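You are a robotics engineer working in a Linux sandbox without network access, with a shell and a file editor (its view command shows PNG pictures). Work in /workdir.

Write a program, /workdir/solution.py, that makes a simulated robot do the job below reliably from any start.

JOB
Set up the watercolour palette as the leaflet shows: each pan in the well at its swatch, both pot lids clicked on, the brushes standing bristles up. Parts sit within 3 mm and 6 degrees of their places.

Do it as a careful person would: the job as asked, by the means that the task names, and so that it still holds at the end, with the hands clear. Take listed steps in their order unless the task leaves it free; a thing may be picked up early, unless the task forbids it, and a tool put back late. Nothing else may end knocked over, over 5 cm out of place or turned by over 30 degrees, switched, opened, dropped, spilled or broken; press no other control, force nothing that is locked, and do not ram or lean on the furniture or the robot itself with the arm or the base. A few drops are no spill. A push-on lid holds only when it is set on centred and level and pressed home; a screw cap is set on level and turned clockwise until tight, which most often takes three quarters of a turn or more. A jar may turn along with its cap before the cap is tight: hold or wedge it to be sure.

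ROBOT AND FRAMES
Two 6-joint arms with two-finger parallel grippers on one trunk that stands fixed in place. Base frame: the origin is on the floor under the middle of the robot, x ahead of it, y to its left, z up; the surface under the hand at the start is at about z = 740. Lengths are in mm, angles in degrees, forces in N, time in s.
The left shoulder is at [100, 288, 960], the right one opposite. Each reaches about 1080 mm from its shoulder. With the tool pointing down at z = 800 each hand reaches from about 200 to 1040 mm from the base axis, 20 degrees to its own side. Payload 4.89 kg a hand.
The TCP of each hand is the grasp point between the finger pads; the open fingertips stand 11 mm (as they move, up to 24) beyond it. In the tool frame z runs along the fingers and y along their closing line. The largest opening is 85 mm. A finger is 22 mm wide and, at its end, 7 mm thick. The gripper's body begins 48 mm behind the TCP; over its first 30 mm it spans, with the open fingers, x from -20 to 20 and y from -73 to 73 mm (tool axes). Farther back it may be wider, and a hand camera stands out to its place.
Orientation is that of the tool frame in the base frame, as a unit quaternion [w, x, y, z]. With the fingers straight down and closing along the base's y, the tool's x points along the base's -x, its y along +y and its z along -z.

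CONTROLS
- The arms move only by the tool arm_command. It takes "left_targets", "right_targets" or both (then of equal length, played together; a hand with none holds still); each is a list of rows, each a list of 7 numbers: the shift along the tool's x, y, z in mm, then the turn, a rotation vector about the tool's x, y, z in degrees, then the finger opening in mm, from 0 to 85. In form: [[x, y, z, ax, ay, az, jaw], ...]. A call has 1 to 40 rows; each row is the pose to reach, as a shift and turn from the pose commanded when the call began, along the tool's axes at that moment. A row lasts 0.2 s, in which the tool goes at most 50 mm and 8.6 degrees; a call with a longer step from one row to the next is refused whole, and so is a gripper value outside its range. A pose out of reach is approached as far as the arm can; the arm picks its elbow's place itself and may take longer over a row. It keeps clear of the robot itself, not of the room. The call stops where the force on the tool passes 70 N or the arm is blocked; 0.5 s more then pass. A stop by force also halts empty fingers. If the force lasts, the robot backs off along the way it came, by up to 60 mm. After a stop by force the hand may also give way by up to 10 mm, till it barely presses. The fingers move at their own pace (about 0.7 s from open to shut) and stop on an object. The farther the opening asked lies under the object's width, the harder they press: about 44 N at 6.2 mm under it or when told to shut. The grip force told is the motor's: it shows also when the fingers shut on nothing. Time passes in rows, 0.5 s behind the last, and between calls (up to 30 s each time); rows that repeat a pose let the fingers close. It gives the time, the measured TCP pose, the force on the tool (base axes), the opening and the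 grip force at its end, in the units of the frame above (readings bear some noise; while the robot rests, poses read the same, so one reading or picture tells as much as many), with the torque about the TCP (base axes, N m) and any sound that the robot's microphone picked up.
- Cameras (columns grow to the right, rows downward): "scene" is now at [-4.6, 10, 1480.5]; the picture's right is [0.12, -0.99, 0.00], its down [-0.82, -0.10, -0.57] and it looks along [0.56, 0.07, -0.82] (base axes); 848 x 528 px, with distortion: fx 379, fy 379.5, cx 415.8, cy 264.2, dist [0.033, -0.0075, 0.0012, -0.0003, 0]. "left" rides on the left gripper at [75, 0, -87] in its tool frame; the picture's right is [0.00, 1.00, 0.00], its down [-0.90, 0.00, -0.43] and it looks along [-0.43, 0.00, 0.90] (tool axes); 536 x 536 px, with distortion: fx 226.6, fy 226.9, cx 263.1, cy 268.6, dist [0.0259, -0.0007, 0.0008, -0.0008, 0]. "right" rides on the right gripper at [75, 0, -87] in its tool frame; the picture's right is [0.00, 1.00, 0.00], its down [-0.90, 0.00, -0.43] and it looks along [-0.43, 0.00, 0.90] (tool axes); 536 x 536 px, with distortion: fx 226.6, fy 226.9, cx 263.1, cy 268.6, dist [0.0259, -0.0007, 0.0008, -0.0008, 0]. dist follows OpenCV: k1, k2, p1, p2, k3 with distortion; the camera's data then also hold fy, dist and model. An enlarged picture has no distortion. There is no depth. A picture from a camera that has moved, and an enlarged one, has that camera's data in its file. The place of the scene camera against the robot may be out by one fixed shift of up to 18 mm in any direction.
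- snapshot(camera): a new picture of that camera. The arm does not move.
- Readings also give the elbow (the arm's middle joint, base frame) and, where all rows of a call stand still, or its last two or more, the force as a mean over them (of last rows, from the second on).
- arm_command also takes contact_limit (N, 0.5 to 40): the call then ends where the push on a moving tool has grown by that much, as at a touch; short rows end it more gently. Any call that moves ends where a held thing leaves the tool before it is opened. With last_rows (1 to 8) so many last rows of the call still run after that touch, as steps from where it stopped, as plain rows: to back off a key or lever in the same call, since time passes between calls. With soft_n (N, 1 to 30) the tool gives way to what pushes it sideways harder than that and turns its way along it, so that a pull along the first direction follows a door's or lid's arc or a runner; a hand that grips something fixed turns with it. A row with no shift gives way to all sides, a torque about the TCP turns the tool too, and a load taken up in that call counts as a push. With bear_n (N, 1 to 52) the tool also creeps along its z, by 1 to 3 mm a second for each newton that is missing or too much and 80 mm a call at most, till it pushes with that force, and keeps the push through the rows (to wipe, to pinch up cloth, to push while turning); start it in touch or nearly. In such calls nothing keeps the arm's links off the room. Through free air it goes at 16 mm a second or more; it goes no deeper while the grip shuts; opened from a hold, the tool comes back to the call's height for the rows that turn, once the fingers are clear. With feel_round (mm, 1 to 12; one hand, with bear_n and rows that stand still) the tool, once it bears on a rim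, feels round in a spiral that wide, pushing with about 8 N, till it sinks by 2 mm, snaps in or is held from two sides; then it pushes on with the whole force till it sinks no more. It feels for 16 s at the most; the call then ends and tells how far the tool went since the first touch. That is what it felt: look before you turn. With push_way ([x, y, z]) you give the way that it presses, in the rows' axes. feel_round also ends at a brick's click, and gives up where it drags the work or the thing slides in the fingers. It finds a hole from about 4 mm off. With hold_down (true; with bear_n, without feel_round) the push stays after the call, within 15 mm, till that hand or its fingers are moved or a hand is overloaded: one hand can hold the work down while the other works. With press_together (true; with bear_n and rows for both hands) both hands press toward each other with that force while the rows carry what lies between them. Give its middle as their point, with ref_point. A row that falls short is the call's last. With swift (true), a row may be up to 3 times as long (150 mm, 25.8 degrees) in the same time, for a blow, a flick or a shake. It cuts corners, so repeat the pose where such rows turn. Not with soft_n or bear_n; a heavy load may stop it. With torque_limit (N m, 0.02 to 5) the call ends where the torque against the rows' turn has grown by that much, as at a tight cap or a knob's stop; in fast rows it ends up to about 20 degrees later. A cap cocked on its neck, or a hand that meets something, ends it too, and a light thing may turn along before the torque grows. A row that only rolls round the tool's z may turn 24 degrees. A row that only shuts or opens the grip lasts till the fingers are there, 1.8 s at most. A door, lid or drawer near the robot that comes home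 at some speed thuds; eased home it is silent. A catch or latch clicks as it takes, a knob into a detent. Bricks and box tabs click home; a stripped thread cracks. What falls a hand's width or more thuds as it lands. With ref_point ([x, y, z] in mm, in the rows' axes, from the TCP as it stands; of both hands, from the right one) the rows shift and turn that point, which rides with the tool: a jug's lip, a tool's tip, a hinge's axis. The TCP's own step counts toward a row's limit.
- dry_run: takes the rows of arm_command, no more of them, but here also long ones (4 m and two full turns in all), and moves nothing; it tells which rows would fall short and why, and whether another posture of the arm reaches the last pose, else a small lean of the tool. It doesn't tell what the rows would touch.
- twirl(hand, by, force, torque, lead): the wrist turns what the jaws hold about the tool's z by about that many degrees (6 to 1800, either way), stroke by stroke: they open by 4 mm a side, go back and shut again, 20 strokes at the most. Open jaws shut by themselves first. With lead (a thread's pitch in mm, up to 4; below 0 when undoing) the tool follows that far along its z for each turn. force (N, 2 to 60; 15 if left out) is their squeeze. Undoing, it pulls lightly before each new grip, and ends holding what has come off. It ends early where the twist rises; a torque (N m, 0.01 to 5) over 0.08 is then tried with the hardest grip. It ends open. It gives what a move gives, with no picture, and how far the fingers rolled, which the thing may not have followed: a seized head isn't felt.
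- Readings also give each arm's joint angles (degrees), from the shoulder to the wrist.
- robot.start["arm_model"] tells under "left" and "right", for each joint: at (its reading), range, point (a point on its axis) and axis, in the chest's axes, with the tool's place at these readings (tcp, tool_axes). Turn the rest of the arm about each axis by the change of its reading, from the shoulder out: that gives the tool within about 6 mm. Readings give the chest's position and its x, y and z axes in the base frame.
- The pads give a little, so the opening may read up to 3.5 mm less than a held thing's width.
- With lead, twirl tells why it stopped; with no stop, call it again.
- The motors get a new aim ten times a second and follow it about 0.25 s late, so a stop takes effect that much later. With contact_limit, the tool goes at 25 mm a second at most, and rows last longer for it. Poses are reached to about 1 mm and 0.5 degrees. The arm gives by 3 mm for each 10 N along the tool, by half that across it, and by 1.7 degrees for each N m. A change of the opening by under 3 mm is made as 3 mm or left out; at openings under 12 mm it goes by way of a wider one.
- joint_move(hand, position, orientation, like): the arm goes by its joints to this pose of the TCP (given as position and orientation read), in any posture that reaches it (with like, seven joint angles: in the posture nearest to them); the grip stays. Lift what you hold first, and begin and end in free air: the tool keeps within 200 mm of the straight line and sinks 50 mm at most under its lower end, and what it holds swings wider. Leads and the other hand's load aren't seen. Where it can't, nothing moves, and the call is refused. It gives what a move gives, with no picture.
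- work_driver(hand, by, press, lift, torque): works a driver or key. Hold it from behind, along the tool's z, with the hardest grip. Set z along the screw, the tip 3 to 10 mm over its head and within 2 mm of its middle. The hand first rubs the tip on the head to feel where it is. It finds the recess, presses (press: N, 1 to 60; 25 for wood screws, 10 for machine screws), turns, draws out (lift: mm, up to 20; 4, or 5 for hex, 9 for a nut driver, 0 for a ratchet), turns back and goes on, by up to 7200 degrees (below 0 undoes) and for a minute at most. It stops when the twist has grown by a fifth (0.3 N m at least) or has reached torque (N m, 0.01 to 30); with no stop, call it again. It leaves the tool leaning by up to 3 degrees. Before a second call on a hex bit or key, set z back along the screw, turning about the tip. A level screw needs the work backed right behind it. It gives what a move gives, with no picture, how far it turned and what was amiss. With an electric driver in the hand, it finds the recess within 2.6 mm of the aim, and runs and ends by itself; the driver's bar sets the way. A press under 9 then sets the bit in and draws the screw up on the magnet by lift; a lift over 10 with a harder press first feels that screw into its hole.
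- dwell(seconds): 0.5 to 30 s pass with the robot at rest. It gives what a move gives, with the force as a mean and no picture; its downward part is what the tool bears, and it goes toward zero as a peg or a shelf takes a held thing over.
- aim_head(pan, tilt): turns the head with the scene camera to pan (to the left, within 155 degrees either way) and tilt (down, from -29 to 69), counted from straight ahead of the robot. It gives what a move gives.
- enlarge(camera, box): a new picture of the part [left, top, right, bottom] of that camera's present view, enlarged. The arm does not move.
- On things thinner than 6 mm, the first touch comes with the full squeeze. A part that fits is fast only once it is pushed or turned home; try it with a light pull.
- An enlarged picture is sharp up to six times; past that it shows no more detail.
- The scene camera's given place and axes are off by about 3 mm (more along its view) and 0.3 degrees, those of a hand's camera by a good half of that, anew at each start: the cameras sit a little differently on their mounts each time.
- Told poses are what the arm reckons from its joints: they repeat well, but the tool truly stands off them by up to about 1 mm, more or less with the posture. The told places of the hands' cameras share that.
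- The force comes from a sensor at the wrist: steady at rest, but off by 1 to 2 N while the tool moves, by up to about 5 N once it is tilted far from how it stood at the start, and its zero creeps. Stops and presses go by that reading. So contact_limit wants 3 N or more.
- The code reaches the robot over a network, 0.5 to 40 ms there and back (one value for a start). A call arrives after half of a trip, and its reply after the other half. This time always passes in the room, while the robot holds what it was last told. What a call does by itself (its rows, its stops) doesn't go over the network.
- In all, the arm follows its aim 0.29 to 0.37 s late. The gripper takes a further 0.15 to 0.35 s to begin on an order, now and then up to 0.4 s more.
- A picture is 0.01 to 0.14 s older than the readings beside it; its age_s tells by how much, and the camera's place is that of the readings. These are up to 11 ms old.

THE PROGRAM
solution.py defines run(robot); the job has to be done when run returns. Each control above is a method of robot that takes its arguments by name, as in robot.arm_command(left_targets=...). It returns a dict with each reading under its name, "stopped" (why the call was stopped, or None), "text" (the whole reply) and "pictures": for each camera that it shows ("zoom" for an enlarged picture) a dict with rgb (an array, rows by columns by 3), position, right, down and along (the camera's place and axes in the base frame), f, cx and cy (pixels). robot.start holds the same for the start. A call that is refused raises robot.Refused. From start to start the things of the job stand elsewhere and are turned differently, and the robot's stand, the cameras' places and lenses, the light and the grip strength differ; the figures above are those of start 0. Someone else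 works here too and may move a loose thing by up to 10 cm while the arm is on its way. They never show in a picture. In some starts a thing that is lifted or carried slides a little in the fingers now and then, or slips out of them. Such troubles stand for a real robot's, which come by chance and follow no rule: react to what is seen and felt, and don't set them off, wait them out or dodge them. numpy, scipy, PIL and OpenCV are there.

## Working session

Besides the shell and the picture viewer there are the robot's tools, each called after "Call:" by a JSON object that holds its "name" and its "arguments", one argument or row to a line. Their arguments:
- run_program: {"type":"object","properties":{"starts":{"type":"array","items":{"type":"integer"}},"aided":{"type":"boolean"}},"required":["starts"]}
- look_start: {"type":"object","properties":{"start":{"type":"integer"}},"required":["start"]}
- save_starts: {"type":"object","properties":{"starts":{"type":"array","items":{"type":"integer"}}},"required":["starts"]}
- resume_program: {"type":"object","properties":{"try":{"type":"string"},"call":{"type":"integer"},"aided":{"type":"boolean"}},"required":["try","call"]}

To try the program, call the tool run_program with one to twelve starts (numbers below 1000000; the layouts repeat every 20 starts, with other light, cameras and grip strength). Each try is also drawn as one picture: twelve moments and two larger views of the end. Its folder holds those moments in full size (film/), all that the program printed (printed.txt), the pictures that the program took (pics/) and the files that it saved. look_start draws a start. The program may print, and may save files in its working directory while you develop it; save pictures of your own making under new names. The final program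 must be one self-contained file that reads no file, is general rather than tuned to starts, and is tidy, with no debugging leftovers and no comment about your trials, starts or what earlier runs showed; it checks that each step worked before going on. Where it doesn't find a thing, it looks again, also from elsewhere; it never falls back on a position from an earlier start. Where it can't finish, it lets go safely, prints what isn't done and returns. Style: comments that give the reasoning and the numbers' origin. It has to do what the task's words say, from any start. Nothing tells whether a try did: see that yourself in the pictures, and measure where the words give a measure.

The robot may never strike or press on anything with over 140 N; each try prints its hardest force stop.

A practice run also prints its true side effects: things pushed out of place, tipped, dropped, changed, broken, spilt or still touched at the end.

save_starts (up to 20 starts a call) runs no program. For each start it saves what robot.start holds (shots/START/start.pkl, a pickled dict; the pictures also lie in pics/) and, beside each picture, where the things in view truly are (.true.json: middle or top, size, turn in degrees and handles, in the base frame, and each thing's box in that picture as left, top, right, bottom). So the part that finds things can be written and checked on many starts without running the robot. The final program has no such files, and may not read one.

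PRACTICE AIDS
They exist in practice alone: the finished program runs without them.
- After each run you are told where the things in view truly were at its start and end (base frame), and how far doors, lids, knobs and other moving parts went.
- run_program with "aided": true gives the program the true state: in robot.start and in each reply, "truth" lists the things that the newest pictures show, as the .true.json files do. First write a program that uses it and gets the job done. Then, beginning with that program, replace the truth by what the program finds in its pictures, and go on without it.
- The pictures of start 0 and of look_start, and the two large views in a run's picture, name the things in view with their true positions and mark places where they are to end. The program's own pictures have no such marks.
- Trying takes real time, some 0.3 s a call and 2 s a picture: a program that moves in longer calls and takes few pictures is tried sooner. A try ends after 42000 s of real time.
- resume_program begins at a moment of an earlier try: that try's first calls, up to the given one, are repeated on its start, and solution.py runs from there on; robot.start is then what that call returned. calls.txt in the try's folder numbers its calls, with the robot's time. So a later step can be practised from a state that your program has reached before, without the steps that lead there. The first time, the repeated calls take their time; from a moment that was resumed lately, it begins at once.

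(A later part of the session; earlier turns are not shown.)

```bash
cd /workdir; cat src/a_head.py src/b_view.py
```

```text
"""Set up the watercolour palette as its leaflet shows.

The scene camera finds the things; the hand cameras measure them.  A part is
placed by measuring it in the fingers and the palette in the same camera, so
that the camera's own errors cancel, and is then lowered until it is felt.
Lengths are in mm, angles in degrees and forces in N, in the base frame.
"""
from dataclasses import dataclass, field
from itertools import product

import cv2
import numpy as np
from scipy.ndimage import gaussian_filter1d, maximum_filter
from scipy.optimize import least_squares, linear_sum_assignment
from scipy.spatial.transform import Rotation

TABLE = 740.0
UP = np.array([0.0, 0.0, 1.0])


# ---------------------------------------------------------------- the parts
# All sizes were measured in enlarged pictures, scaled by the palette's length.

@dataclass(frozen=True)
class Kind:
    """A round part; its frame lies in the middle of its foot, z up."""
    radius: float
    height: float
    inner: float        # radius of the second edge on its top
    chamfer: float      # how far the outer edge lies under the top
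    bevel: float        # how far the wall ends over the foot
    grip: float         # height of the fingertips over its foot when held
    depth: float        # how far it sinks into its well, or over its pot
    plain: float = 0.8  # the share of its outline that shows when a fit is beyond doubt


PAN = Kind(16.5, 12.0, 15.2, 0.0, 1.5, 5.5, 4.5)
DISH = Kind(22.0, 16.0, 19.5, 0.0, 1.5, 7.0, 4.5)
POT = Kind(18.0, 34.0, 16.4, 0.0, 1.5, 14.0, 4.5)
LID = Kind(20.5, 11.1, 19.5, 1.1, 0.0, 2.5, 9.0)
BRUSH = Kind(5.0, 130.0, 0.0, 0.0, 2.3, 57.0, 18.0, 0.5)     # gloss blurs its edges
BRUSH_LEAN = 5.0    # as far as its hole lets a brush lean; tipped that far, it stays so
HANDLE = [(3.8, 2.3), (4.3, 48.0), (5.0, 66.0), (4.4, 86.0)]    # radius and height, up to the ferrule


@dataclass(frozen=True)
class Seat:
    """Where a part's foot belongs, in the palette's frame."""
    name: str
    kind: Kind
    place: tuple


# The palette's frame lies in the middle of its top, x along its length.
PALETTE = np.array([300.0, 172.0, 22.0])
PAINTS = 'white silver gold copper bronze red pink purple blue teal green black'.split()
PANS = [Seat(paint + ' pan', PAN, (-122.0 + 48 * (i % 4), 58.0 - 54 * (i // 4), -4.5))
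        for i, paint in enumerate(PAINTS)]
DISHES = [Seat('dish', DISH, (78.0, -40.0, -4.5))]
POTS = [Seat('inner pot', POT, (73.0, 54.0, -4.5)), Seat('outer pot', POT, (124.0, 54.0, -4.5))]
LIDS = [Seat('inner lid', LID, (73.0, 54.0, 20.5)), Seat('outer lid', LID, (124.0, 54.0, 20.5))]
BRUSHES = [Seat('red brush', BRUSH, (132.0, -8.0, -18.0)),
           Seat('blue brush', BRUSH, (132.0, -60.0, -18.0))]
SEATS = PANS + DISHES + POTS + LIDS + BRUSHES      # in the leaflet's order
POT_OF, LID_OF = dict(zip(LIDS, POTS)), dict(zip(POTS, LIDS))
SWATCH = np.array([-12.0, -24.0])   # from a pan's well to its swatch
PLAY = 0.5          # a well's radius exceeds its part's by this
BLOCK = np.array([110.0, 50.0, 27.0])
BLOCK_FEET = [(-28.0, 0.0, -20.0), (28.0, 0.0, -20.0)]      # where the brushes stand in it
LEAFLET = np.array([420.0, 150.0, 260.0])   # width, set-back and height of its top edge

# Tones (see `tone`) less the table's, so that the light and the camera's cast drop out.
WHITE = np.array([0.28, 0.25, 0.01])
BLACK = np.array([-0.85, 0.19, 0.0])
STEEL = np.array([-0.48, 0.17, 0.0])
BRIGHTER = np.array([1.0, 0.0, 0.0])


# ----------------------------------------------------------------- geometry

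def unit(v):
    v = np.asarray(v, float)
    return v / np.maximum(np.linalg.norm(v, axis=-1, keepdims=True), 1e-9)


def turned(vector):
    """The rotation matrix of a rotation vector in degrees."""
    return Rotation.from_rotvec(vector, degrees=True).as_matrix()


def lifted(xy, z=0.0):
    xy = np.asarray(xy, float)[..., :2]
    return np.concatenate([xy, np.broadcast_to(z, xy.shape[:-1])[..., None]], -1)


def apart(a, b):
    """Distance seen from above."""
    return np.linalg.norm(np.asarray(a)[..., :2] - np.asarray(b)[..., :2], axis=-1)


def box_corners(low, high):
    return np.array([(x, y, z) for x in (low[0], high[0]) for y in (low[1], high[1])
                     for z in (low[2], high[2])], float)


def box_distance(points, low, high):
    """Distance to an upright box; below zero inside it."""
    over = np.maximum(low - points, points - high)
    return np.linalg.norm(np.maximum(over, 0), axis=-1) + np.minimum(over.max(-1), 0)


@dataclass
class Frame:
    """A place and three axes (columns)."""
    at: np.ndarray
    axes: np.ndarray = field(default_factory=lambda: np.eye(3))

    @staticmethod
    def level(at, yaw):
        return Frame(np.array(at, float), turned([0, 0, yaw]))

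    @staticmethod
    def tipped(at, toward, tilt):
        """With its z axis tipped toward that direction, so that its y axis stays level."""
        return Frame(np.array(at, float), turned([0, 0, toward]) @ turned([0, tilt, 0]))

    def out(self, points):
        return np.asarray(points, float) @ self.axes.T + self.at

    def into(self, points):
        return (np.asarray(points, float) - self.at) @ self.axes

    def carry(self, inner):
        return Frame(self.out(inner.at), self.axes @ inner.axes)

    def relative(self, other):
        return Frame(self.into(other.at), self.axes.T @ other.axes)

    def nudged(self, step):
        """Shifted by step[:3] and turned about its own place by step[3:]."""
        return Frame(self.at + step[:3], turned(step[3:]) @ self.axes)

    @property
    def yaw(self):
        return np.degrees(np.arctan2(self.axes[1, 0], self.axes[0, 0]))

    @property
    def toward(self):
        return np.degrees(np.arctan2(self.axes[1, 2], self.axes[0, 2]))

    @property
    def tilt(self):
        return np.degrees(np.arccos(np.clip(self.axes[2, 2], -1, 1)))


def fingertip(gap):
    """How far the fingertips stand beyond the TCP (felt on a table top)."""
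    return float(np.interp(gap, [0, 12, 33, 40, 48, 60, 85],
                           [23.8, 24.1, 23.0, 22.3, 21.2, 18.3, 10.7]))


def hand_boxes(gap):
    """The gripper as boxes (low, high) in the tool frame."""
    tip, half = fingertip(gap), gap / 2
    side = [((-11, half, tip - 38), (11, half + 7.5, tip)),             # pad
            ((-8, half + 7, tip - 45), (8, half + 14, tip - 7)),        # its backing
            ((-14, half + 2, tip - 62), (14, half + 24, tip - 38)),     # links
            ((-20, 0, -95), (20, 60 + 0.16 * gap, tip - 62))]           # knuckles
    boxes = [(np.array(low, float), np.array(high, float)) for low, high in side]
    boxes += [(np.array([low[0], -high[1], low[2]]), np.array([high[0], -low[1], high[2]]))
              for low, high in boxes]
    return boxes


# The camera with its bracket, and the case on the gripper's back.
BODY_BOXES = [(np.array([20.0, -20, -135]), np.array([102.0, 20, -76])),
              (np.array([-68.0, -30, -145]), np.array([20.0, 30, -85]))]


# ----------------------------------------------------------------- pictures

class View:
    """A picture with its camera.  `mount` corrects the camera's told place."""

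    def __init__(self, picture, mount=None, arm=None):
        u, _, vt = np.linalg.svd(np.array([picture[k] for k in ('right', 'down', 'along')]).T)
        self.told = Frame(np.array(picture['position'], float), u @ vt)
        self.frame = self.told.carry(mount) if mount else self.told
        self.focal = np.array([picture['f'], picture.get('fy', picture['f'])])
        self.middle = np.array([picture['cx'], picture['cy']])
        self.dist = picture.get('dist', [0.0] * 5)
        self.rgb = np.asarray(picture['rgb'], np.float32)
        self.size = np.array(self.rgb.shape[1::-1])
        self.tool, self.gap = (arm.pose, arm.gap) if arm else (None, None)

    def project(self, points):
        local = self.frame.into(points)
        depth = np.maximum(local[..., 2], 1e-3)
        x, y = np.clip(local[..., 0] / depth, -3, 3), np.clip(local[..., 1] / depth, -3, 3)
        k1, k2, p1, p2, k3 = self.dist
        r2 = np.minimum(x * x + y * y, 4.0)     # the lens model folds back beyond the picture
        swell = 1 + r2 * (k1 + r2 * (k2 + r2 * k3))
        bent = np.stack([x * swell + 2 * p1 * x * y + p2 * (r2 + 2 * x * x),
                         y * swell + 2 * p2 * x * y + p1 * (r2 + 2 * y * y)], -1)
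        return bent * self.focal + self.middle

    def scale(self, point):
        """Pixels to the millimetre at that point."""
        return self.focal[0] / max(self.frame.into(point)[2], 1.0)

    def inset(self, uv):
        """How many pixels these lie inside the picture."""
        return np.minimum(uv, self.size - 1 - uv).min(-1)

    def pixels(self, uv):
        grid = np.asarray(uv if uv.ndim == 3 else uv.reshape(-1, 1, 2), np.float32)
        values = cv2.remap(self.rgb, grid, None, cv2.INTER_LINEAR, borderMode=cv2.BORDER_REPLICATE)
        return values.reshape(uv.shape[:-1] + (3,))

    def colours(self, points):
        return self.pixels(self.project(points))

    def crosses(self, points, frame, low, high):
        """Whether the line of sight to each point meets that box of that frame."""
        eye = frame.into(self.frame.at)
        ray = frame.into(points) - eye
        ray = np.where(np.abs(ray) < 1e-6, 1e-6, ray)
        a, b = (low - eye) / ray, (high - eye) / ray
        enter, leave = np.minimum(a, b).max(-1), np.maximum(a, b).min(-1)
        return (enter < leave) & (enter < 1) & (leave > 0)

    def shows(self, points):
        """Whether each point lies in the picture, and not behind the own gripper."""
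        seen = self.inset(self.project(points)) > 2
        if self.tool is not None:
            # Between fingers that are nearly shut it is too dark to see an edge.
            for low, high in hand_boxes(self.gap) + hand_boxes(0) * (self.gap < 15):
                seen &= ~self.crosses(points, self.tool, low - 0.7, high + 0.7)
        return seen


class Grid:
    """A patch of the table; rows run along x, columns along y."""

    def __init__(self, low, high, step):
        self.low, self.step = np.array(low[:2], float), step
        axes = [np.arange(low[i], high[i], step) for i in (0, 1)]
        self.xy = np.stack(np.meshgrid(*axes, indexing='ij'), -1)

    def points(self, z):
        return lifted(self.xy, z)

    def place(self, cell):
        return self.low + np.asarray(cell, float) * self.step


def tone(rgb):
    """Log brightness, red over blue, and green over both: light only adds to these."""
    r, g, b = np.moveaxis(np.log(np.asarray(rgb, np.float32) + 12.0), -1, 0)
    return np.stack([(r + g + b) / 3, r - b, g - (r + b) / 2], -1)


# ------------------------------------------------- fitting outlines to edges
# An outline is a pair of arrays: points on a thing's edges, and the edges' ways.

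def joined(*outlines):
    return tuple(np.concatenate(arrays) for arrays in zip(*outlines))


def circle(centre, radius, z, count=48):
    angle = np.linspace(0, 2 * np.pi, count, endpoint=False)
    way = np.stack([np.cos(angle), np.sin(angle)], -1)
    return lifted(np.add(centre, radius * way), z), lifted(way[:, ::-1] * (-1, 1))


def line(start, end, count):
    start, end = np.array(start, float), np.array(end, float)
    share = (np.arange(count)[:, None] + 0.5) / count
    return start + share * (end - start), np.tile(unit(end - start), (count, 1))


def facing(radius, z, eye, count=48, side=1):
    """The arc of a circle about the z axis that faces the eye (side -1: the far arc)."""
    points, ways = circle((0, 0), radius, z, count)
    keep = side * (points[:, :2] @ eye[:2] - radius ** 2) > 0.15 * radius * np.hypot(*eye[:2])
    return points[keep], ways[keep]


def flanks(eye, foot, top, count):
    """Both silhouette lines of a cone about the z axis; foot and top are (radius, z)."""
    distance = np.hypot(*eye[:2])
    if distance < 1.5 * max(foot[0], top[0]):
        return np.zeros((0, 3)), np.zeros((0, 3))
    lines = []
    for side in (1, -1):
        angle = np.arctan2(eye[1], eye[0]) + side * np.arccos(foot[0] / distance)
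        way = np.array([np.cos(angle), np.sin(angle)])
        lines.append(line(lifted(foot[0] * way, foot[1]), lifted(top[0] * way, top[1]), count))
    return joined(*lines)


def part_outline(kind, sunk=False):
    """A part's edges as a function of the eye's place; a well hides its foot."""
    def handle(eye):
        profile = [(4.05, 26.0)] + HANDLE[1:] if sunk else HANDLE
        return joined(*[flanks(eye, a, b, int(b[1] - a[1]) // 2) for a, b in zip(profile, profile[1:])],
                      *[facing(*end, eye) for end in (HANDLE[-1:] if sunk else (HANDLE[0], HANDLE[-1]))])

    def outline(eye):
        edge = kind.height - kind.chamfer
        if not kind.chamfer:
            parts = [circle((0, 0), kind.radius, edge, 64), circle((0, 0), kind.inner, edge, 64)]
        elif eye[2] > np.hypot(*eye[:2]):
            parts = [circle((0, 0), kind.radius, edge, 64)]
        else:       # seen from under 45 degrees, the top hides the chamfer's far side
            parts = [facing(kind.inner, kind.height, eye, 64, -1), facing(kind.radius, edge, eye, 64)]
        if not sunk:
            parts += [facing(kind.radius, kind.bevel, eye, 64),
                      flanks(eye, (kind.radius, kind.bevel + 1), (kind.radius, edge - 1), 5)]
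        return joined(*parts)
    return handle if kind is BRUSH else outline


def top_outline(size, spacing):
    corners = np.array([(-1, -1, 0), (1, -1, 0), (1, 1, 0), (-1, 1, 0)]) * size / 2
    return joined(*[line(a, b, int(np.linalg.norm(b - a) / spacing))
                    for a, b in zip(corners, np.roll(corners, -1, 0))])


def swatch_frame(seat):
    return Frame.level(lifted(seat.place[:2] + SWATCH), 7)


def swatch_outline(seat):
    """A swatch is a stroke 15 by 7 mm with round ends, slanted by 7 degrees."""
    points, ways = circle((0, 0), 3.5, 0, 14)
    points[:, 0] += 4 * np.sign(points[:, 0])
    points, ways = joined((points, ways), line((-4, 3.5, 0), (4, 3.5, 0), 4),
                          line((-4, -3.5, 0), (4, -3.5, 0), 4))
    frame = swatch_frame(seat)
    return frame.out(points), ways @ frame.axes.T


def palette_outline(standing=()):
    """The palette's edges, less those behind the (place, radius, height) that stand on it."""
    points, ways = joined(top_outline(PALETTE, 3.0),
                          *[circle(s.place[:2], s.kind.radius + PLAY, 0, 32) for s in PANS + DISHES + POTS],
                          *[circle(s.place[:2], 11.0, 0, 32) for s in BRUSHES],
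                          *[swatch_outline(s) for s in PANS])

    def outline(eye):
        keep = np.ones(len(points), bool)
        for place, radius, height in standing:
            for z in np.arange(0, min(height, 0.9 * eye[2]) + 1, 3.0):
                keep &= apart(points + (eye - points) * z / eye[2], place) > radius + 2
        return points[keep], ways[keep]
    return outline


class Edges:
    """Colour steps across an outline, as the picture shows them about a guessed pose."""

    def __init__(self, view, outline, pose, reach):
        local, ways = outline(pose.into(view.frame.at))
        seen = view.shows(pose.out(local))
        points, ways = pose.out(local[seen]), ways[seen] @ pose.axes.T
        self.count = len(points)
        if self.count < 12:
            return
        uv = view.project(points)
        along = unit(view.project(points + 0.05 * ways) - uv)
        across = along[:, ::-1] * (1, -1)
        steps = np.arange(-np.ceil(reach) - 1.5, np.ceil(reach) + 1.6, 0.5)
        rays = uv[:, None] + steps[:, None] * across[:, None]
        profile = sum(view.pixels(rays + k * along[:, None]) for k in (-1, 0, 1)) / 3
        self.strength = np.linalg.norm(profile[:, 3:] - profile[:, :-3], axis=-1)
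        self.offsets = (steps[3:] + steps[:-3]) / 2
        # Pixels that each point moves across its edge, per mm and per degree of the pose.
        self.slopes = np.stack(
            [((view.project(pose.nudged(step).out(local[seen])) - uv) * across).sum(-1) / 0.01
             for step in 0.01 * np.eye(6)], -1)

    def best_of(self, steps, blur):
        """The pose step that lays the outline on most edges, strong or faint."""
        votes = self.strength / (self.strength + 25.0)
        votes = gaussian_filter1d(votes, 2 * blur, axis=1, mode='nearest')
        index = np.rint((steps @ self.slopes.T - self.offsets[0]) * 2).astype(int)
        index = np.clip(index, 0, len(self.offsets) - 1)
        return steps[votes[np.arange(self.count), index].sum(1).argmax()]

    def nearest(self, reach):
        """Offset and weight of the clearest edge near each point."""
        left, mid, right = self.strength[:, :-2], self.strength[:, 1:-1], self.strength[:, 2:]
        offsets = self.offsets[1:-1]
        peak = (mid >= left) & (mid > right) & (np.abs(offsets) <= reach)
        merit = np.where(peak, np.sqrt(mid) * np.exp(-(offsets / reach) ** 2), 0)
        pick = np.arange(self.count), merit.argmax(1)
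        a, b, c = left[pick], mid[pick], right[pick]
        fine = np.clip(0.25 * (a - c) / np.minimum(a - 2 * b + c, -1e-6), -0.25, 0.25)
        # Grain alone makes steps of up to about 7 grey levels.
        return offsets[pick[1]] + fine, (merit[pick] > 0) * np.clip((b - 7) / 14, 0, 1)


@dataclass
class Fit:
    pose: Frame
    support: float      # share of the visible outline that lies on an edge
    count: int          # visible outline points


def fit_outline(view, outline, guess, search, sigma, yaw_search=0.0):
    """Lay an outline on the picture's edges, within `search` mm of a guessed pose.

    sigma holds how far each of the pose's six numbers may be expected to be off.
    """
    scale = view.scale(guess.at)
    pose, sigma = guess, np.array(sigma, float)
    # Ever finer grids of level shifts and turns: a long step is only roughly right for circles.
    while search * scale > 3:
        pitch = max(search / 12, 1.0 / scale)
        shifts = np.arange(-np.ceil(search / pitch), np.ceil(search / pitch) + 1) * pitch
        yaws = np.linspace(-yaw_search, yaw_search, 9) if yaw_search else [0.0]
        steps = np.array([(x, y, 0, 0, 0, a) for x in shifts for y in shifts for a in yaws])
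        edges = Edges(view, outline, pose, 1.5 * (search + 2.5 * yaw_search) * scale + 3)
        if edges.count < 12:
            return Fit(guess, 0.0, edges.count)
        pose = pose.nudged(edges.best_of(steps, max(0.8, 0.6 * pitch * scale)))
        search, yaw_search = search / 2.5, yaw_search / 2.5
    for reach in (3.5, 3.0, 2.5, 2.0, 1.5, 1.5):
        edges = Edges(view, outline, pose, reach)
        if edges.count < 12:
            return Fit(guess, 0.0, edges.count)
        offset, weight = edges.nearest(reach)
        so_far = np.r_[pose.at - guess.at,
                       Rotation.from_matrix(pose.axes @ guess.axes.T).as_rotvec(degrees=True)]
        step = np.zeros(6)
        for _ in range(4):      # least squares in which far edges lose their weight
            miss = offset - edges.slopes @ step
            trust = weight / (1 + (miss / (0.3 * reach)) ** 2) ** 2
            normal = edges.slopes.T @ (trust[:, None] * edges.slopes) + np.diag(sigma ** -2)
            step = np.linalg.solve(normal, edges.slopes.T @ (trust * offset) - so_far / sigma ** 2)
        pose = pose.nudged(step)
    on_edge = np.abs(offset - edges.slopes @ step) < max(0.7, 0.2 * scale)
    return Fit(pose, float(np.mean(on_edge * np.minimum(2 * weight, 1))), edges.count)


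def fit_part(view, kind, guess, search, doubt, sunk=False):
    """doubt: how far the guess may be off sideways, in height and in tilt."""
    sigma = np.r_[np.repeat(doubt, (2, 1, 2)), 5]
    return fit_outline(view, part_outline(kind, sunk), guess, search, sigma, 4.0 * (guess.tilt > 60))


def best_fit(fits):
    return max(fits, key=lambda fit: fit.support)


def leanings(pose, pivot, tilts):
    """The pose tipped all ways by those angles, about the point of its axis that is `pivot` high."""
    tipped = [Frame.tipped(pose.out(pivot * UP), toward, tilt)
              for tilt, toward in product(tilts, range(0, 360, 45))]
    return [Frame(frame.out(-pivot * UP), frame.axes) for frame in tipped]
```

```bash
cd /workdir; cat src/c_find.py
```

```text
# ------------------------------------------------- finding things from afar

class Overview:
    """Enlarged pictures from one place, read as one picture."""

    def __init__(self, whole, tiles, table):
        self.whole, self.views, self.eye = whole, tiles, whole.frame.at
        points = Grid(table.low, table.high, 20.0).points(TABLE)
        self.ground = commonest(tone(whole.colours(points[whole.shows(points)])))   # the table's tone

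    def best(self, point):
        return max(self.views, key=lambda view: view.inset(view.project(point)))

    def colours(self, points):
        """Each from the picture that has the point farthest from its border."""
        places = [view.project(points) for view in self.views]
        choice = np.argmax([view.inset(uv) for view, uv in zip(self.views, places)], 0)
        return np.choose(choice[..., None], [view.pixels(uv) for view, uv in zip(self.views, places)])

    def shade(self, points):
        """The tones at these points, less the table's."""
        return tone(self.colours(points)) - self.ground

    def at_height(self, point, z):
        """The point at height z on the same line of sight."""
        return self.eye + (point - self.eye) * (z - self.eye[2]) / (point[..., 2:] - self.eye[2])


def ramp(value, none, full):
    """0 at `none`, 1 at `full`, straight between."""
    return np.clip((value - none) / (full - none), 0, 1)


def unlike(a, b):
    """Distance between tones; brightness counts less, as shadows and glare change it."""
    return np.linalg.norm((a - b) * (0.7, 1.0, 1.3), axis=-1)


def unlike_handle(shade, paint):
    """The same for a glossy handle; red differs from wood mostly in its lack of green."""
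    return np.linalg.norm((shade - paint) * (0, 0.6, 1.6), axis=-1)


def same_hue(shade, other):
    off = shade - other
    return (np.linalg.norm(off[..., 1:], axis=-1) < 0.11) & (np.abs(off[..., 0]) < 0.45)


def commonest(shades):
    """The middle tone of the commonest colour."""
    common = shades[(unlike(shades[:, None], shades) < 0.06).sum(1).argmax()]
    return np.median(shades[same_hue(shades, common)], 0)


@dataclass
class Table:
    low: np.ndarray     # near right corner
    high: np.ndarray    # far left corner


def find_table(view):
    """The largest patch of the colour that is commonest within the arms' reach."""
    grid = Grid((100, -650), (1350, 950), 4.0)
    shade = tone(view.colours(grid.points(TABLE)))
    near = shade[(np.abs(grid.xy - (650, 150)) < (350, 400)).all(-1)][::37]
    alike = same_hue(shade, commonest(near)).astype(np.uint8)
    alike = cv2.morphologyEx(alike, cv2.MORPH_OPEN, np.ones((5, 5)))
    _, labels, stats, _ = cv2.connectedComponentsWithStats(alike, connectivity=4)
    top = labels == 1 + stats[1:, cv2.CC_STAT_AREA].argmax()
    return Table(*np.percentile(grid.xy[top], [0.2, 99.8], axis=0))


def match_shape(grid, evidence, z, reach, inside, around, yaws):
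    """Where the evidence is high `inside` a shape and low `around` it: pose and contrast."""
    span = np.arange(-(reach // grid.step), reach // grid.step + 1) * grid.step
    window = lifted(np.stack(np.meshgrid(span, span, indexing='ij'), -1))
    best = None, -np.inf
    for yaw in yaws:
        local = np.abs(Frame.level((0, 0, 0), yaw).into(window))[..., :2]
        plus = (local < inside).all(-1)
        minus = (local < around).all(-1) & ~plus
        kernel = plus / plus.sum() - minus / minus.sum()
        score = cv2.filter2D(evidence.astype(np.float32), -1, kernel, borderType=cv2.BORDER_REPLICATE)
        cell = np.unravel_index(score.argmax(), score.shape)
        if score[cell] > best[1]:
            best = Frame.level(lifted(grid.place(cell), z), yaw), score[cell]
    return best


def woodness(shade):
    """Both woods are redder than the table by 0.6 to 0.9, paper only by 0.3."""
    return ramp(shade[..., 1], 0.35, 0.55) * ramp(np.abs(shade[..., 2] - 0.07), 0.3, 0.2)


def hidden(view, points, frame, size, margin=0.0):
    """Whether the points lie in or behind a box that hangs under that frame."""
    high = size * (0.5, 0.5, 0) + margin
    return view.crosses(points, frame, -high - size * UP, high)


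def find_palette(overview, table, standing, before=None):
    def fit(guess, search):
        return fit_outline(overview.whole, palette_outline(standing), guess, search,
                           (9, 9, 9, 0.2, 0.2, 3), search / 8)

    if before and (still := fit(before, 8)).support > 0.8:
        return still
    grid = Grid(table.low, table.high, 4.0)
    top = TABLE + PALETTE[2]
    wood = woodness(overview.shade(grid.points(top)))
    rough, _ = match_shape(grid, wood, top, 200, PALETTE[:2] / 2, PALETTE[:2] / 2 + 16,
                           range(0, 180, 4))
    # Only the wells and swatches tell which way round it lies.
    return best_fit(fit(rough.nudged(np.r_[0, 0, 0, 0, 0, turn]), 36) for turn in (0, 180))


def leaflet_outline(_):
    """The card's frame lies in the middle of its foot, x pointing away from the robot."""
    half, rise = LEAFLET[0] / 2, np.array([LEAFLET[1], 0, LEAFLET[2]]) / 4
    corners = np.array([(0, -half, 0), (0, half, 0)])
    return joined(line(*corners, 60), *[line(corner, corner + rise, 12) for corner in corners])


def leaflet_face(leaflet):
    """The printed face as a box that hangs under a frame."""
    _, back, height = LEAFLET
    slope = Frame(np.array([back, 0, height]) / 2, turned([0, -np.degrees(np.arctan2(height, back)), 0]))
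    return leaflet.carry(slope), np.array([np.hypot(back, height), LEAFLET[0], 3.0])


def find_leaflet(overview, table, palette, before):
    grid = Grid(table.low, table.high, 4.0)
    points = grid.points(TABLE)
    card = ramp(np.linalg.norm(overview.shade(points)[..., 1:], axis=-1), 0.1, 0.2)
    card[hidden(overview.whole, points, palette, PALETTE, 5)] = 0
    # A strip along its foot is card, with bare table in front and at both ends.
    half = np.array([24, LEAFLET[0] / 2])
    strip, _ = match_shape(grid, card, TABLE, 240, half, half + 16, range(-39, 40, 3))
    rough = Frame(strip.out([-half[0], 0, 0]), strip.axes)
    return best_fit(fit_outline(overview.whole, leaflet_outline, guess, 20, (9, 9, 0.1, 0.1, 0.1, 3), 3)
                    for guess in (before, rough) if guess)


def find_block(overview, table, screens, before):
    grid = Grid(table.low, table.high, 3.0)
    points = grid.points(TABLE + BLOCK[2])
    wood = woodness(overview.shade(points))
    for frame, size in screens:
        wood[hidden(overview.whole, lifted(overview.at_height(points, TABLE), TABLE), frame, size, 3)] = 0
    rough, _ = match_shape(grid, wood, points[0, 0, 2], 90, BLOCK[:2] / 2, BLOCK[:2] / 2 + 24,
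                           range(0, 180, 5))
    return best_fit(fit_outline(overview.best(guess.at), block_outline, guess, 20, (9, 9, 0.1, 0.1, 0.1, 9), 10)
                    for guess in (before, rough) if guess)


def block_outline(eye):
    """Its top, and the foot of the sides that face the eye."""
    points, ways = top_outline(BLOCK, 3.0)
    outward = np.cross(ways, UP)
    seen = ((eye - points) * outward).sum(-1) > 0
    return joined((points, ways), (points[seen] - BLOCK * UP, ways[seen]))


def read_paints(overview, palette):
    """The tones, against the table's, of the pans' swatches and the rings round the brush holes."""
    marks = {seat: swatch_frame(seat).out(line((-4, 0, 0), (4, 0, 0), 9)[0]) for seat in PANS}
    marks.update({seat: circle(seat.place[:2], 8.7, 0)[0] for seat in BRUSHES})
    return {seat: np.median(overview.shade(palette.out(points)), 0) for seat, points in marks.items()}


def ring_votes(rgb, radii):
    """For each radius, how much of a circle about each cell lies on edges that follow it."""
    shade = cv2.GaussianBlur(tone(rgb), (0, 0), 0.8)
    slope = np.gradient(shade, axis=0) + 1j * np.gradient(shade, axis=1)
    # Squaring doubles the angle, so that an edge counts the same from light to dark or back.
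    edges = (slope ** 2).sum(-1) / ((np.abs(slope) ** 2).sum(-1) + 0.02 ** 2)
    offset = np.arange(-26, 27)[:, None] + 1j * np.arange(-26, 27)
    for radius in radii:
        ring = np.exp(-((np.abs(offset) - radius) / 0.9) ** 2)
        kernel = ring / ring.sum() * np.exp(2j * np.angle(offset))
        yield sum(cv2.filter2D(part(edges).astype(np.float32), -1, part(kernel))
                  for part in (np.real, np.imag))


class Circles:
    """How well the top of each kind of round part would fit, all over the table."""
    LEVEL = TABLE + PAN.height

    def __init__(self, overview, table):
        self.overview, self.grid = overview, Grid(table.low - 25, table.high + 25, 1.0)
        kinds, eye = (PAN, DISH, POT, LID), overview.eye[2]
        radii = [(k.radius + k.inner) / 2 * (eye - self.LEVEL) / (eye - TABLE - k.height) for k in kinds]
        self.votes = dict(zip(kinds, ring_votes(overview.colours(self.grid.points(self.LEVEL)), radii)))

    def peaks(self):
        """Points whose lines of sight pass through the middle of a circle."""
        best = np.max(list(self.votes.values()), 0)
        cells = np.argwhere((best == maximum_filter(best, 25)) & (best > 0.45))
        return lifted(self.grid.place(cells), self.LEVEL)

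    def near(self, point, kind):
        """The best circle within 3 mm of that line of sight: its place at that height, and its vote."""
        cell = np.rint(self.overview.at_height(point, self.LEVEL)[:2] - self.grid.low).astype(int)
        i, j = np.clip(cell - 3, 0, np.array(self.grid.xy.shape[:2]) - 7)
        patch = self.votes[kind][i:i + 7, j:j + 7]
        cell = np.add(np.unravel_index(patch.argmax(), patch.shape), (i, j))
        return self.overview.at_height(lifted(self.grid.place(cell), self.LEVEL), point[2]), patch.max()


@dataclass(eq=False)
class Part:
    seat: Seat          # where it belongs
    poses: list         # where its foot may be, the likeliest first

    @property
    def kind(self):
        return self.seat.kind

    @property
    def pose(self):
        return self.poses[0]


class Scene:
    """The parts as one overview shows them.  `known` holds those that are found already."""
    # A part costs 0.1 to 0.4 (see `rate`), wells and chance edges 0.6 and more.
    LIMIT = 0.55

    def __init__(self, overview, table, palette, paints, screen):
        self.overview, self.table, self.palette = overview, table, palette
        self.paints, self.screen = paints, screen
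        self.circles = Circles(overview, table)

    def looks(self, seat):
        """The tones on rings of that part's top, by their radius."""
        if seat.kind is PAN:    # its thin white rim takes on some of the paint's tone
            paint = self.paints[seat]
            return {4: paint, 8: paint, 12: paint, 15.9: 0.75 * WHITE + 0.25 * paint}
        return {DISH: {6: WHITE - 0.15 * BRIGHTER, 12: WHITE - 0.15 * BRIGHTER, 20.7: WHITE},
                POT: {6: STEEL, 12: STEEL, 17.2: STEEL + 0.3 * BRIGHTER},
                LID: {6: BLACK, 12: BLACK, 17.5: BLACK}}[seat.kind]

    def rate(self, seat, point):
        """The place near that point that is most like the part's top, and how unlike it that is."""
        top, vote = self.circles.near(point, seat.kind)
        looks = self.looks(seat)
        rings = np.array([circle(top[:2], radius, top[2], 24)[0] for radius in looks])
        off = self.overview.shade(rings) - np.array(list(looks.values()))[:, None]
        off[..., 0] -= 0.6 * np.median(off[..., 0])     # shadow on all of it counts little
        return top, np.median(unlike(off, 0), 1).mean() + 1 - vote

    def stands(self, seat, foot):
        """Whether that brush stands there; it has the colour of the ring round its seat."""
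        # The handle's foot may be hidden behind the other brush, and it may lean a little.
        across = unit(np.cross(UP, foot - self.overview.eye))
        handle = foot + np.arange(36, 84, 2)[:, None, None] * UP + np.arange(-3, 4)[:, None] * across
        log('brush cost', seat.name, foot, np.minimum(unlike_handle(self.overview.shade(handle), self.paints[seat]).min(1), 0.6).mean())  #DEV
        return np.minimum(unlike_handle(self.overview.shade(handle), self.paints[seat]).min(1), 0.6).mean() < 0.3

    def shows(self, seat):
        """Whether the seat holds its part."""
        def cost(other):
            return self.rate(other, self.palette.out(other.place) + other.kind.height * UP)[1]

        if seat.kind is BRUSH:
            return self.stands(seat, self.palette.out(seat.place))
        # A lid and its pot show at nearly the same place, and the lid hides the pot.
        rivals = [cost(POT_OF[seat])] if seat in LIDS else []
        return cost(seat) < min([self.LIMIT] + rivals) or (seat in POTS and self.shows(LID_OF[seat]))

    def taken(self, points, known):
        """Whether these points lie in line with the leaflet or with the top of a known part."""
        taken = hidden(self.overview.whole, self.overview.at_height(points, TABLE + 6), *self.screen)
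        for part in known:
            top = part.pose.out(part.kind.height * UP)
            taken |= apart(self.overview.at_height(points, top[2]), top) < part.kind.radius - 3
        return taken

    def resting_poses(self, kind, top):
        """One picture gives only the line of sight: where on it could the part rest?"""
        def foot(z):
            return self.overview.at_height(top, z + kind.height) - kind.height * UP

        def outside(point):
            return box_distance(self.palette.into(point)[:2], -PALETTE[:2] / 2, PALETTE[:2] / 2)

        places = [self.palette.out(seat.place) for seat in SEATS
                  if seat.kind is kind or (seat.kind.radius > kind.radius and seat not in LIDS)]
        feet = [foot(place[2]) for place in places if apart(foot(place[2]), place) < 4]
        if outside(foot(TABLE)) > kind.radius - 6:
            feet.append(foot(TABLE))
        if outside(foot(self.palette.at[2])) < 0:   # on the wood, or on seated pans
            feet += [foot(self.palette.at[2]), foot(self.palette.at[2] + PAN.height - PAN.depth)]
        feet.append(foot(TABLE + PALETTE[2] / 2))   # leaning on something
        return [Frame(place) for place in feet]

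    def round_parts(self, seats, known):
        """The parts for these seats that show a circle; a pan's seat is the swatch of its colour."""
        spots = self.circles.peaks()
        spots = spots[~self.taken(spots, known)]
        cost, tops = np.full((len(seats), len(spots) + len(seats)), self.LIMIT), {}
        for (i, seat), (j, spot) in product(enumerate(seats), enumerate(spots)):
            tops[i, j], cost[i, j] = self.rate(seat, self.overview.at_height(spot, TABLE + seat.kind.height))
        log('cost', cost[linear_sum_assignment(cost)])  #DEV
        return [Part(seats[i], self.resting_poses(seats[i].kind, tops[i, j]))
                for i, j in zip(*linear_sum_assignment(cost)) if j < len(spots)]

    def upright_parts(self, seats, known, holes):
        """The parts for these seats that stand straight, brushes in one of those holes."""
        found = [Part(seat, [self.palette.carry(Frame(np.array(seat.place)))])
                 for seat in seats if self.shows(seat)]
        seats = [seat for seat in seats if all(part.seat is not seat for part in found)]
        found += self.round_parts([seat for seat in seats if seat.kind is not BRUSH], known + found)
        for seat in seats:
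            if seat.kind is BRUSH:
                found += [Part(seat, [Frame(foot)]) for foot in holes if self.stands(seat, foot)][:1]
        return found

    def stray_part(self, seat, known):
        """A part that has fallen over or leans shows no circle, but still its colour."""
        return None
```

```bash
cd /workdir; cat src/d_arm.py
```

```text
# ----------------------------------------------------------------- the arms

class Trouble(Exception):
    """A step did not work; the hand lets go safely and the table is looked at anew."""


def stance(at, yaw, lean=0.0):
    """The tool pointing down, leaning about the line along which its fingers close."""
    return Frame(np.array(at, float), turned([0, 0, yaw]) @ turned([0, lean + 180, 0]))


def raised(pose, by):
    return Frame(pose.at + by * UP, pose.axes)


def turn_between(a, b):
    """The rotation vector, in degrees and base axes, from one frame to another."""
    return Rotation.from_matrix(b.axes @ a.axes.T).as_rotvec(degrees=True)


@dataclass
class Room:
    """What the arm has to miss: balls (x, y, z, radius), the wall and the table."""
    balls: np.ndarray
    table: Table


class Arm:
    # Read from the arm model: the two long links, how far the wrist's middle lies behind the
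    # TCP and beside the arm's plane, and the length of the wrist's short link.
    UPPER, FORE, HAND, ASIDE, WRIST = 425.0, 392.0, 242.0, 134.0, 100.0
    GIVE = 0.53     # how far the aim lies under a tool that presses, for each newton (measured)

    def __init__(self, robot, side):
        self.robot, self.side, self.sign = robot, side, 1 if side == 'left' else -1
        self.base = np.add(robot.start['chest position'], robot.start['arm_model'][side]['point'][0])
        self.read(robot.start)
        self.aim, self.jaw = self.pose, min(self.gap, 85.0)
        self.lens = self.pose.relative(View(robot.start['pictures'][side]).told)
        self.mount = None
        self.heard = ''
        # High, and near the chest, the hand hides none of the table from the head.
        self.rest = stance((370, 370 * self.sign, 1150), 0)

    def read(self, reply):
        w, x, y, z = reply[self.side + '_orientation']
        self.pose = Frame(np.array(reply[self.side + '_position'], float),
                          Rotation.from_quat([x, y, z, w]).as_matrix())
        self.gap, self.reply = reply[self.side + '_finger_gap'], reply

    def heading(self, wrist):
        """The direction of the arm's plane, in radians, for that place of the wrist."""
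        out = wrist - self.base
        aside = np.minimum(self.ASIDE / apart(wrist, self.base), 1)
        return np.arctan2(out[..., 1], out[..., 0]) + self.sign * np.arcsin(aside)

    def yaw(self, pose):
        """The tool's yaw, counted the way round that the last joint can reach it, and its twist."""
        ahead = np.degrees(self.heading(pose.at - self.HAND * pose.axes[:, 2]))
        twist = (np.degrees(np.arctan2(-pose.axes[0, 1], pose.axes[1, 1])) - ahead + 180) % 360 - 180
        return ahead + twist, twist

    def links(self, at, axes):
        """Balls that cover the arm for each pose, and how much reach is to spare."""
        along = axes[:, :, 2]
        wrist = at - self.HAND * along
        heading = self.heading(wrist)
        ahead = lifted(np.stack([np.cos(heading), np.sin(heading)], -1))
        outward = self.sign * np.cross(UP, ahead)
        knee = wrist + self.WRIST * unit(np.cross(self.sign * outward, along))
        end = knee + self.ASIDE * outward       # the forearm's end, in the arm's plane
        span = np.linalg.norm(end - self.base, axis=-1, keepdims=True)
        way = (end - self.base) / span
        part = (span ** 2 + self.UPPER ** 2 - self.FORE ** 2) / (2 * span)
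        rise = np.sqrt(np.maximum(self.UPPER ** 2 - part ** 2, 0))
        elbow = self.base + part * way + rise * np.cross(way, self.sign * outward)
        spans = [(at - 110 * along, wrist - 20 * along, 5, 48), (wrist, knee, 4, 48),
                 (knee, end + 20 * outward, 6, 48), (end, elbow, 12, 45), (elbow, elbow, 1, 62)]
        balls = [np.c_[a + share * (b - a), np.full(len(at), radius)]
                 for a, b, count, radius in spans for share in np.linspace(0, 1, count)]
        spare = np.minimum(self.UPPER + self.FORE - 6 - span[:, 0], apart(wrist, self.base) - 200)
        return np.stack(balls, 1), spare

    def spare(self, poses):
        return self.links(np.array([p.at for p in poses]), np.array([p.axes for p in poses]))[1]

    def clearance(self, poses, gap, room, load=()):
        """For each pose, the least room round the arm, the hand and its load (boxes)."""
        at, axes = np.array([p.at for p in poses]), np.array([p.axes for p in poses])
        boxes = hand_boxes(gap) + BODY_BOXES + list(load)
        corners = np.concatenate([box_corners(*box) for box in boxes]) @ axes.swapaxes(1, 2)
        corners += at[:, None]
        links, least = self.links(at, axes)
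        # The wall stands just beyond the table's left edge.
        wall = room.table.high[1]
        least = np.minimum(least, wall - corners[..., 1].max(1))
        least = np.minimum(least, wall - (links[..., 1] + links[..., 3]).max(1))
        bulk = corners[:, 8 * len(hand_boxes(gap)):8 * (len(boxes) - len(load))]
        least = np.minimum(least, bulk[..., 2].min(1) - TABLE - PALETTE[2])
        for i, pose in enumerate(poses):
            # What lies wholly under the fingertips can't be met.
            balls = room.balls[room.balls[:, 2] + room.balls[:, 3] > corners[i, :, 2].min() - 6]
            near = balls[np.linalg.norm(balls[:, :3] - pose.at, axis=1) < 220]
            if len(near):
                local = pose.into(near[:, :3])
                low, high = np.array(boxes).transpose(1, 0, 2)[:, :, None]
                least[i] = min(least[i], (box_distance(local, low, high) - near[:, 3]).min())
            tall = balls[balls[:, 2] > TABLE + 60]
            if len(tall):
                between = np.linalg.norm(links[i, :, None, :3] - tall[:, :3], axis=-1)
                least[i] = min(least[i], (between - links[i, :, None, 3] - tall[:, 3]).min())
        return least

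    def between(self, a, b, step, turn=8.0):
        """Poses from a to b in even steps; the wrist turns the way round that it can."""
        yaws = self.yaw(a)[0], self.yaw(b)[0]
        bare = [Frame(p.at, turned([0, 0, -yaw]) @ p.axes) for p, yaw in zip((a, b), yaws)]
        lean = turn_between(*bare)
        angle = np.hypot(yaws[1] - yaws[0], 1.2 * np.linalg.norm(lean))
        count = int(max(np.linalg.norm(b.at - a.at) / step, angle / turn)) + 1
        return [Frame(a.at + share * (b.at - a.at),
                      turned([0, 0, yaws[0] + share * (yaws[1] - yaws[0])])
                      @ turned(share * lean) @ bare[0].axes)
                for share in np.arange(1, count + 1) / count]

    def routes(self, start, goal, lowest):
        """Ways to the goal as lists of corners, the low and straight ones first."""
        def level(pose, z):
            return raised(pose, max(z - pose.at[2], 0))
        middle = (start.at + goal.at) / 2
        halfway = self.between(start, goal, apart(start.at, goal.at) / 1.5 + 1, np.inf)[0]
        aside = unit(np.cross(UP, goal.at - start.at))
        options = sorted(product((0, 20, 45, 80, 120, 170, 240), (0, 70, -70, 140, -140)),
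                         key=lambda option: option[0] + 0.3 * abs(option[1]))
        # At the end of its reach the arm can't rise as high as is wanted.
        for climb, bend in options + [(-30, 0), (-60, 0)]:
            z = lowest + climb
            first, last = level(start, z), level(goal, z)
            if bend:
                yield [first, Frame(lifted(middle + bend * aside, z), halfway.axes), last, goal]
            else:
                yield [first, last, goal]

    def travel(self, goal, room, lowest, load=(), step=45.0):
        """Go there by the first way that has room, with the TCP at least `lowest` high."""
        best, most = None, 0.0
        ends = self.clearance([self.aim, goal], self.jaw, room, load).min()
        for corners in self.routes(self.aim, goal, lowest):
            poses = [pose for a, b in zip(corners[:-2], corners[1:-1])
                     for pose in self.between(a, b, 15.0, 10.0)]
            least = self.clearance(corners[:1] + poses, self.jaw, room, load).min()
            if least > most:
                best, most = corners, least
            if least > min(8.0, ends - 1):
                best = corners
                break
        if best is None:
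            raise Trouble('no free way for the %s arm' % self.side)
        log('  route', len(best), 'z', round(best[0].at[2]), round(best[-2].at[2]), 'least', round(least, 1), 'ends', round(ends, 1))  #DEV
        poses = []
        for a, b in zip([self.aim] + best, best):
            if np.linalg.norm(b.at - a.at) > 1 or np.linalg.norm(turn_between(a, b)) > 0.5:
                # The arm lags its aim by up to two rows: waiting keeps it from cutting the corner.
                poses += poses[-1:] * 2 + self.between(a, b, step)
        self.follow(poses + [goal])

    def command(self, poses, **options):
        """One call of the arm; gives whether it ended at a touch."""
        start = self.aim
        rows = [[*start.into(pose.at), *(turn_between(start, pose) @ start.axes), self.jaw]
                for pose in poses]
        self.read(self.robot.arm_command(**{self.side + '_targets': np.array(rows).tolist()}, **options))
        stopped = self.reply['stopped']
        if self.reply.get('heard') or (stopped and 'contact_limit' not in options): log('  REPLY', self.reply['clock'], self.reply.get('heard'), stopped, self.pose.at, self.gap)  #DEV
        self.heard += str(self.reply.get('heard') or '')
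        # The joints stick and slip, so the tool lands up to 0.5 mm off its aim, anew each time.
        # Taking over just a quarter of that miss stops any drift without chasing the scatter.
        miss = np.r_[self.pose.at - poses[-1].at, turn_between(poses[-1], self.pose)]
        self.aim = self.pose if stopped else poses[-1].nudged(np.clip(miss, -2, 2) / 4)
        if stopped and 'changed by as much as was asked' not in stopped:
            raise Trouble('the %s arm was stopped: %s' % (self.side, stopped))
        return bool(stopped)

    def follow(self, poses):
        """Go through these poses in free air."""
        goal = poses[-1]
        while poses:
            # A call takes 40 rows, and their turns are told from where it begins.
            turns = np.cumsum([np.linalg.norm(turn_between(a, b))
                               for a, b in zip([self.aim] + poses, poses)])
            count = min(40, int((turns < 120).sum()))
            self.command(poses[:count])
            poses = poses[count:]
        if np.linalg.norm(self.pose.at - goal.at) > 2:
            # Rows count from the aim, which is known only roughly: feel along the rest of the way.
            log('  SHORT', self.pose.at - goal.at, self.reply[self.side + '_contact_force'])  #DEV
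            self.aim = Frame(self.pose.at, self.aim.axes)
            touched = self.command(self.between(self.aim, goal, 5.0)[:40], contact_limit=5)
            if touched or np.linalg.norm(self.pose.at - goal.at) > 3:
                raise Trouble('the %s arm fell short' % self.side)

    def go(self, goal, step=25.0):
        self.follow(self.between(self.aim, goal, step) + [goal])

    def lower(self, by):
        """Creep down by that much, or till something is touched; gives whether it was."""
        start = self.aim
        touched = self.command(self.between(start, raised(start, -by), max(2.5, by / 39)), contact_limit=4)
        if touched:     # the aim stays on its line, as far along as the tool got
            self.aim = raised(start, self.pose.at[2] - start.at[2])
        return touched

    def push(self, force, rows):
        """Press straight down with that force; gives the pose at which the push would cease."""
        start = self.aim
        self.command([start] * rows, bear_n=force, push_way=(-UP @ start.axes).tolist())
        level = raised(start, self.pose.at[2] - start.at[2])
        self.aim = raised(level, -self.GIVE * force)
        return level

    def set_jaw(self, jaw):
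        self.jaw, aim = float(np.clip(jaw, 0, 85)), self.aim
        self.command([aim] * 3)
        self.aim = aim      # a load on the fingers bends the arm, but leaves its aim

    def look(self, centre, reach):
        """An enlarged picture of what lies within `reach` of that place."""
        whole = View(self.robot.start['pictures'][self.side])
        whole.frame = self.pose.carry(self.lens)
        size = min(2 * reach * whole.scale(centre), whole.size[0])
        corner = np.clip(whole.project(centre) - size / 2, 0, whole.size - size)
        picture = self.robot.enlarge(camera=self.side, box=np.r_[corner, corner + size].astype(int).tolist())
        return View(picture['pictures']['zoom'], self.mount, self)
```

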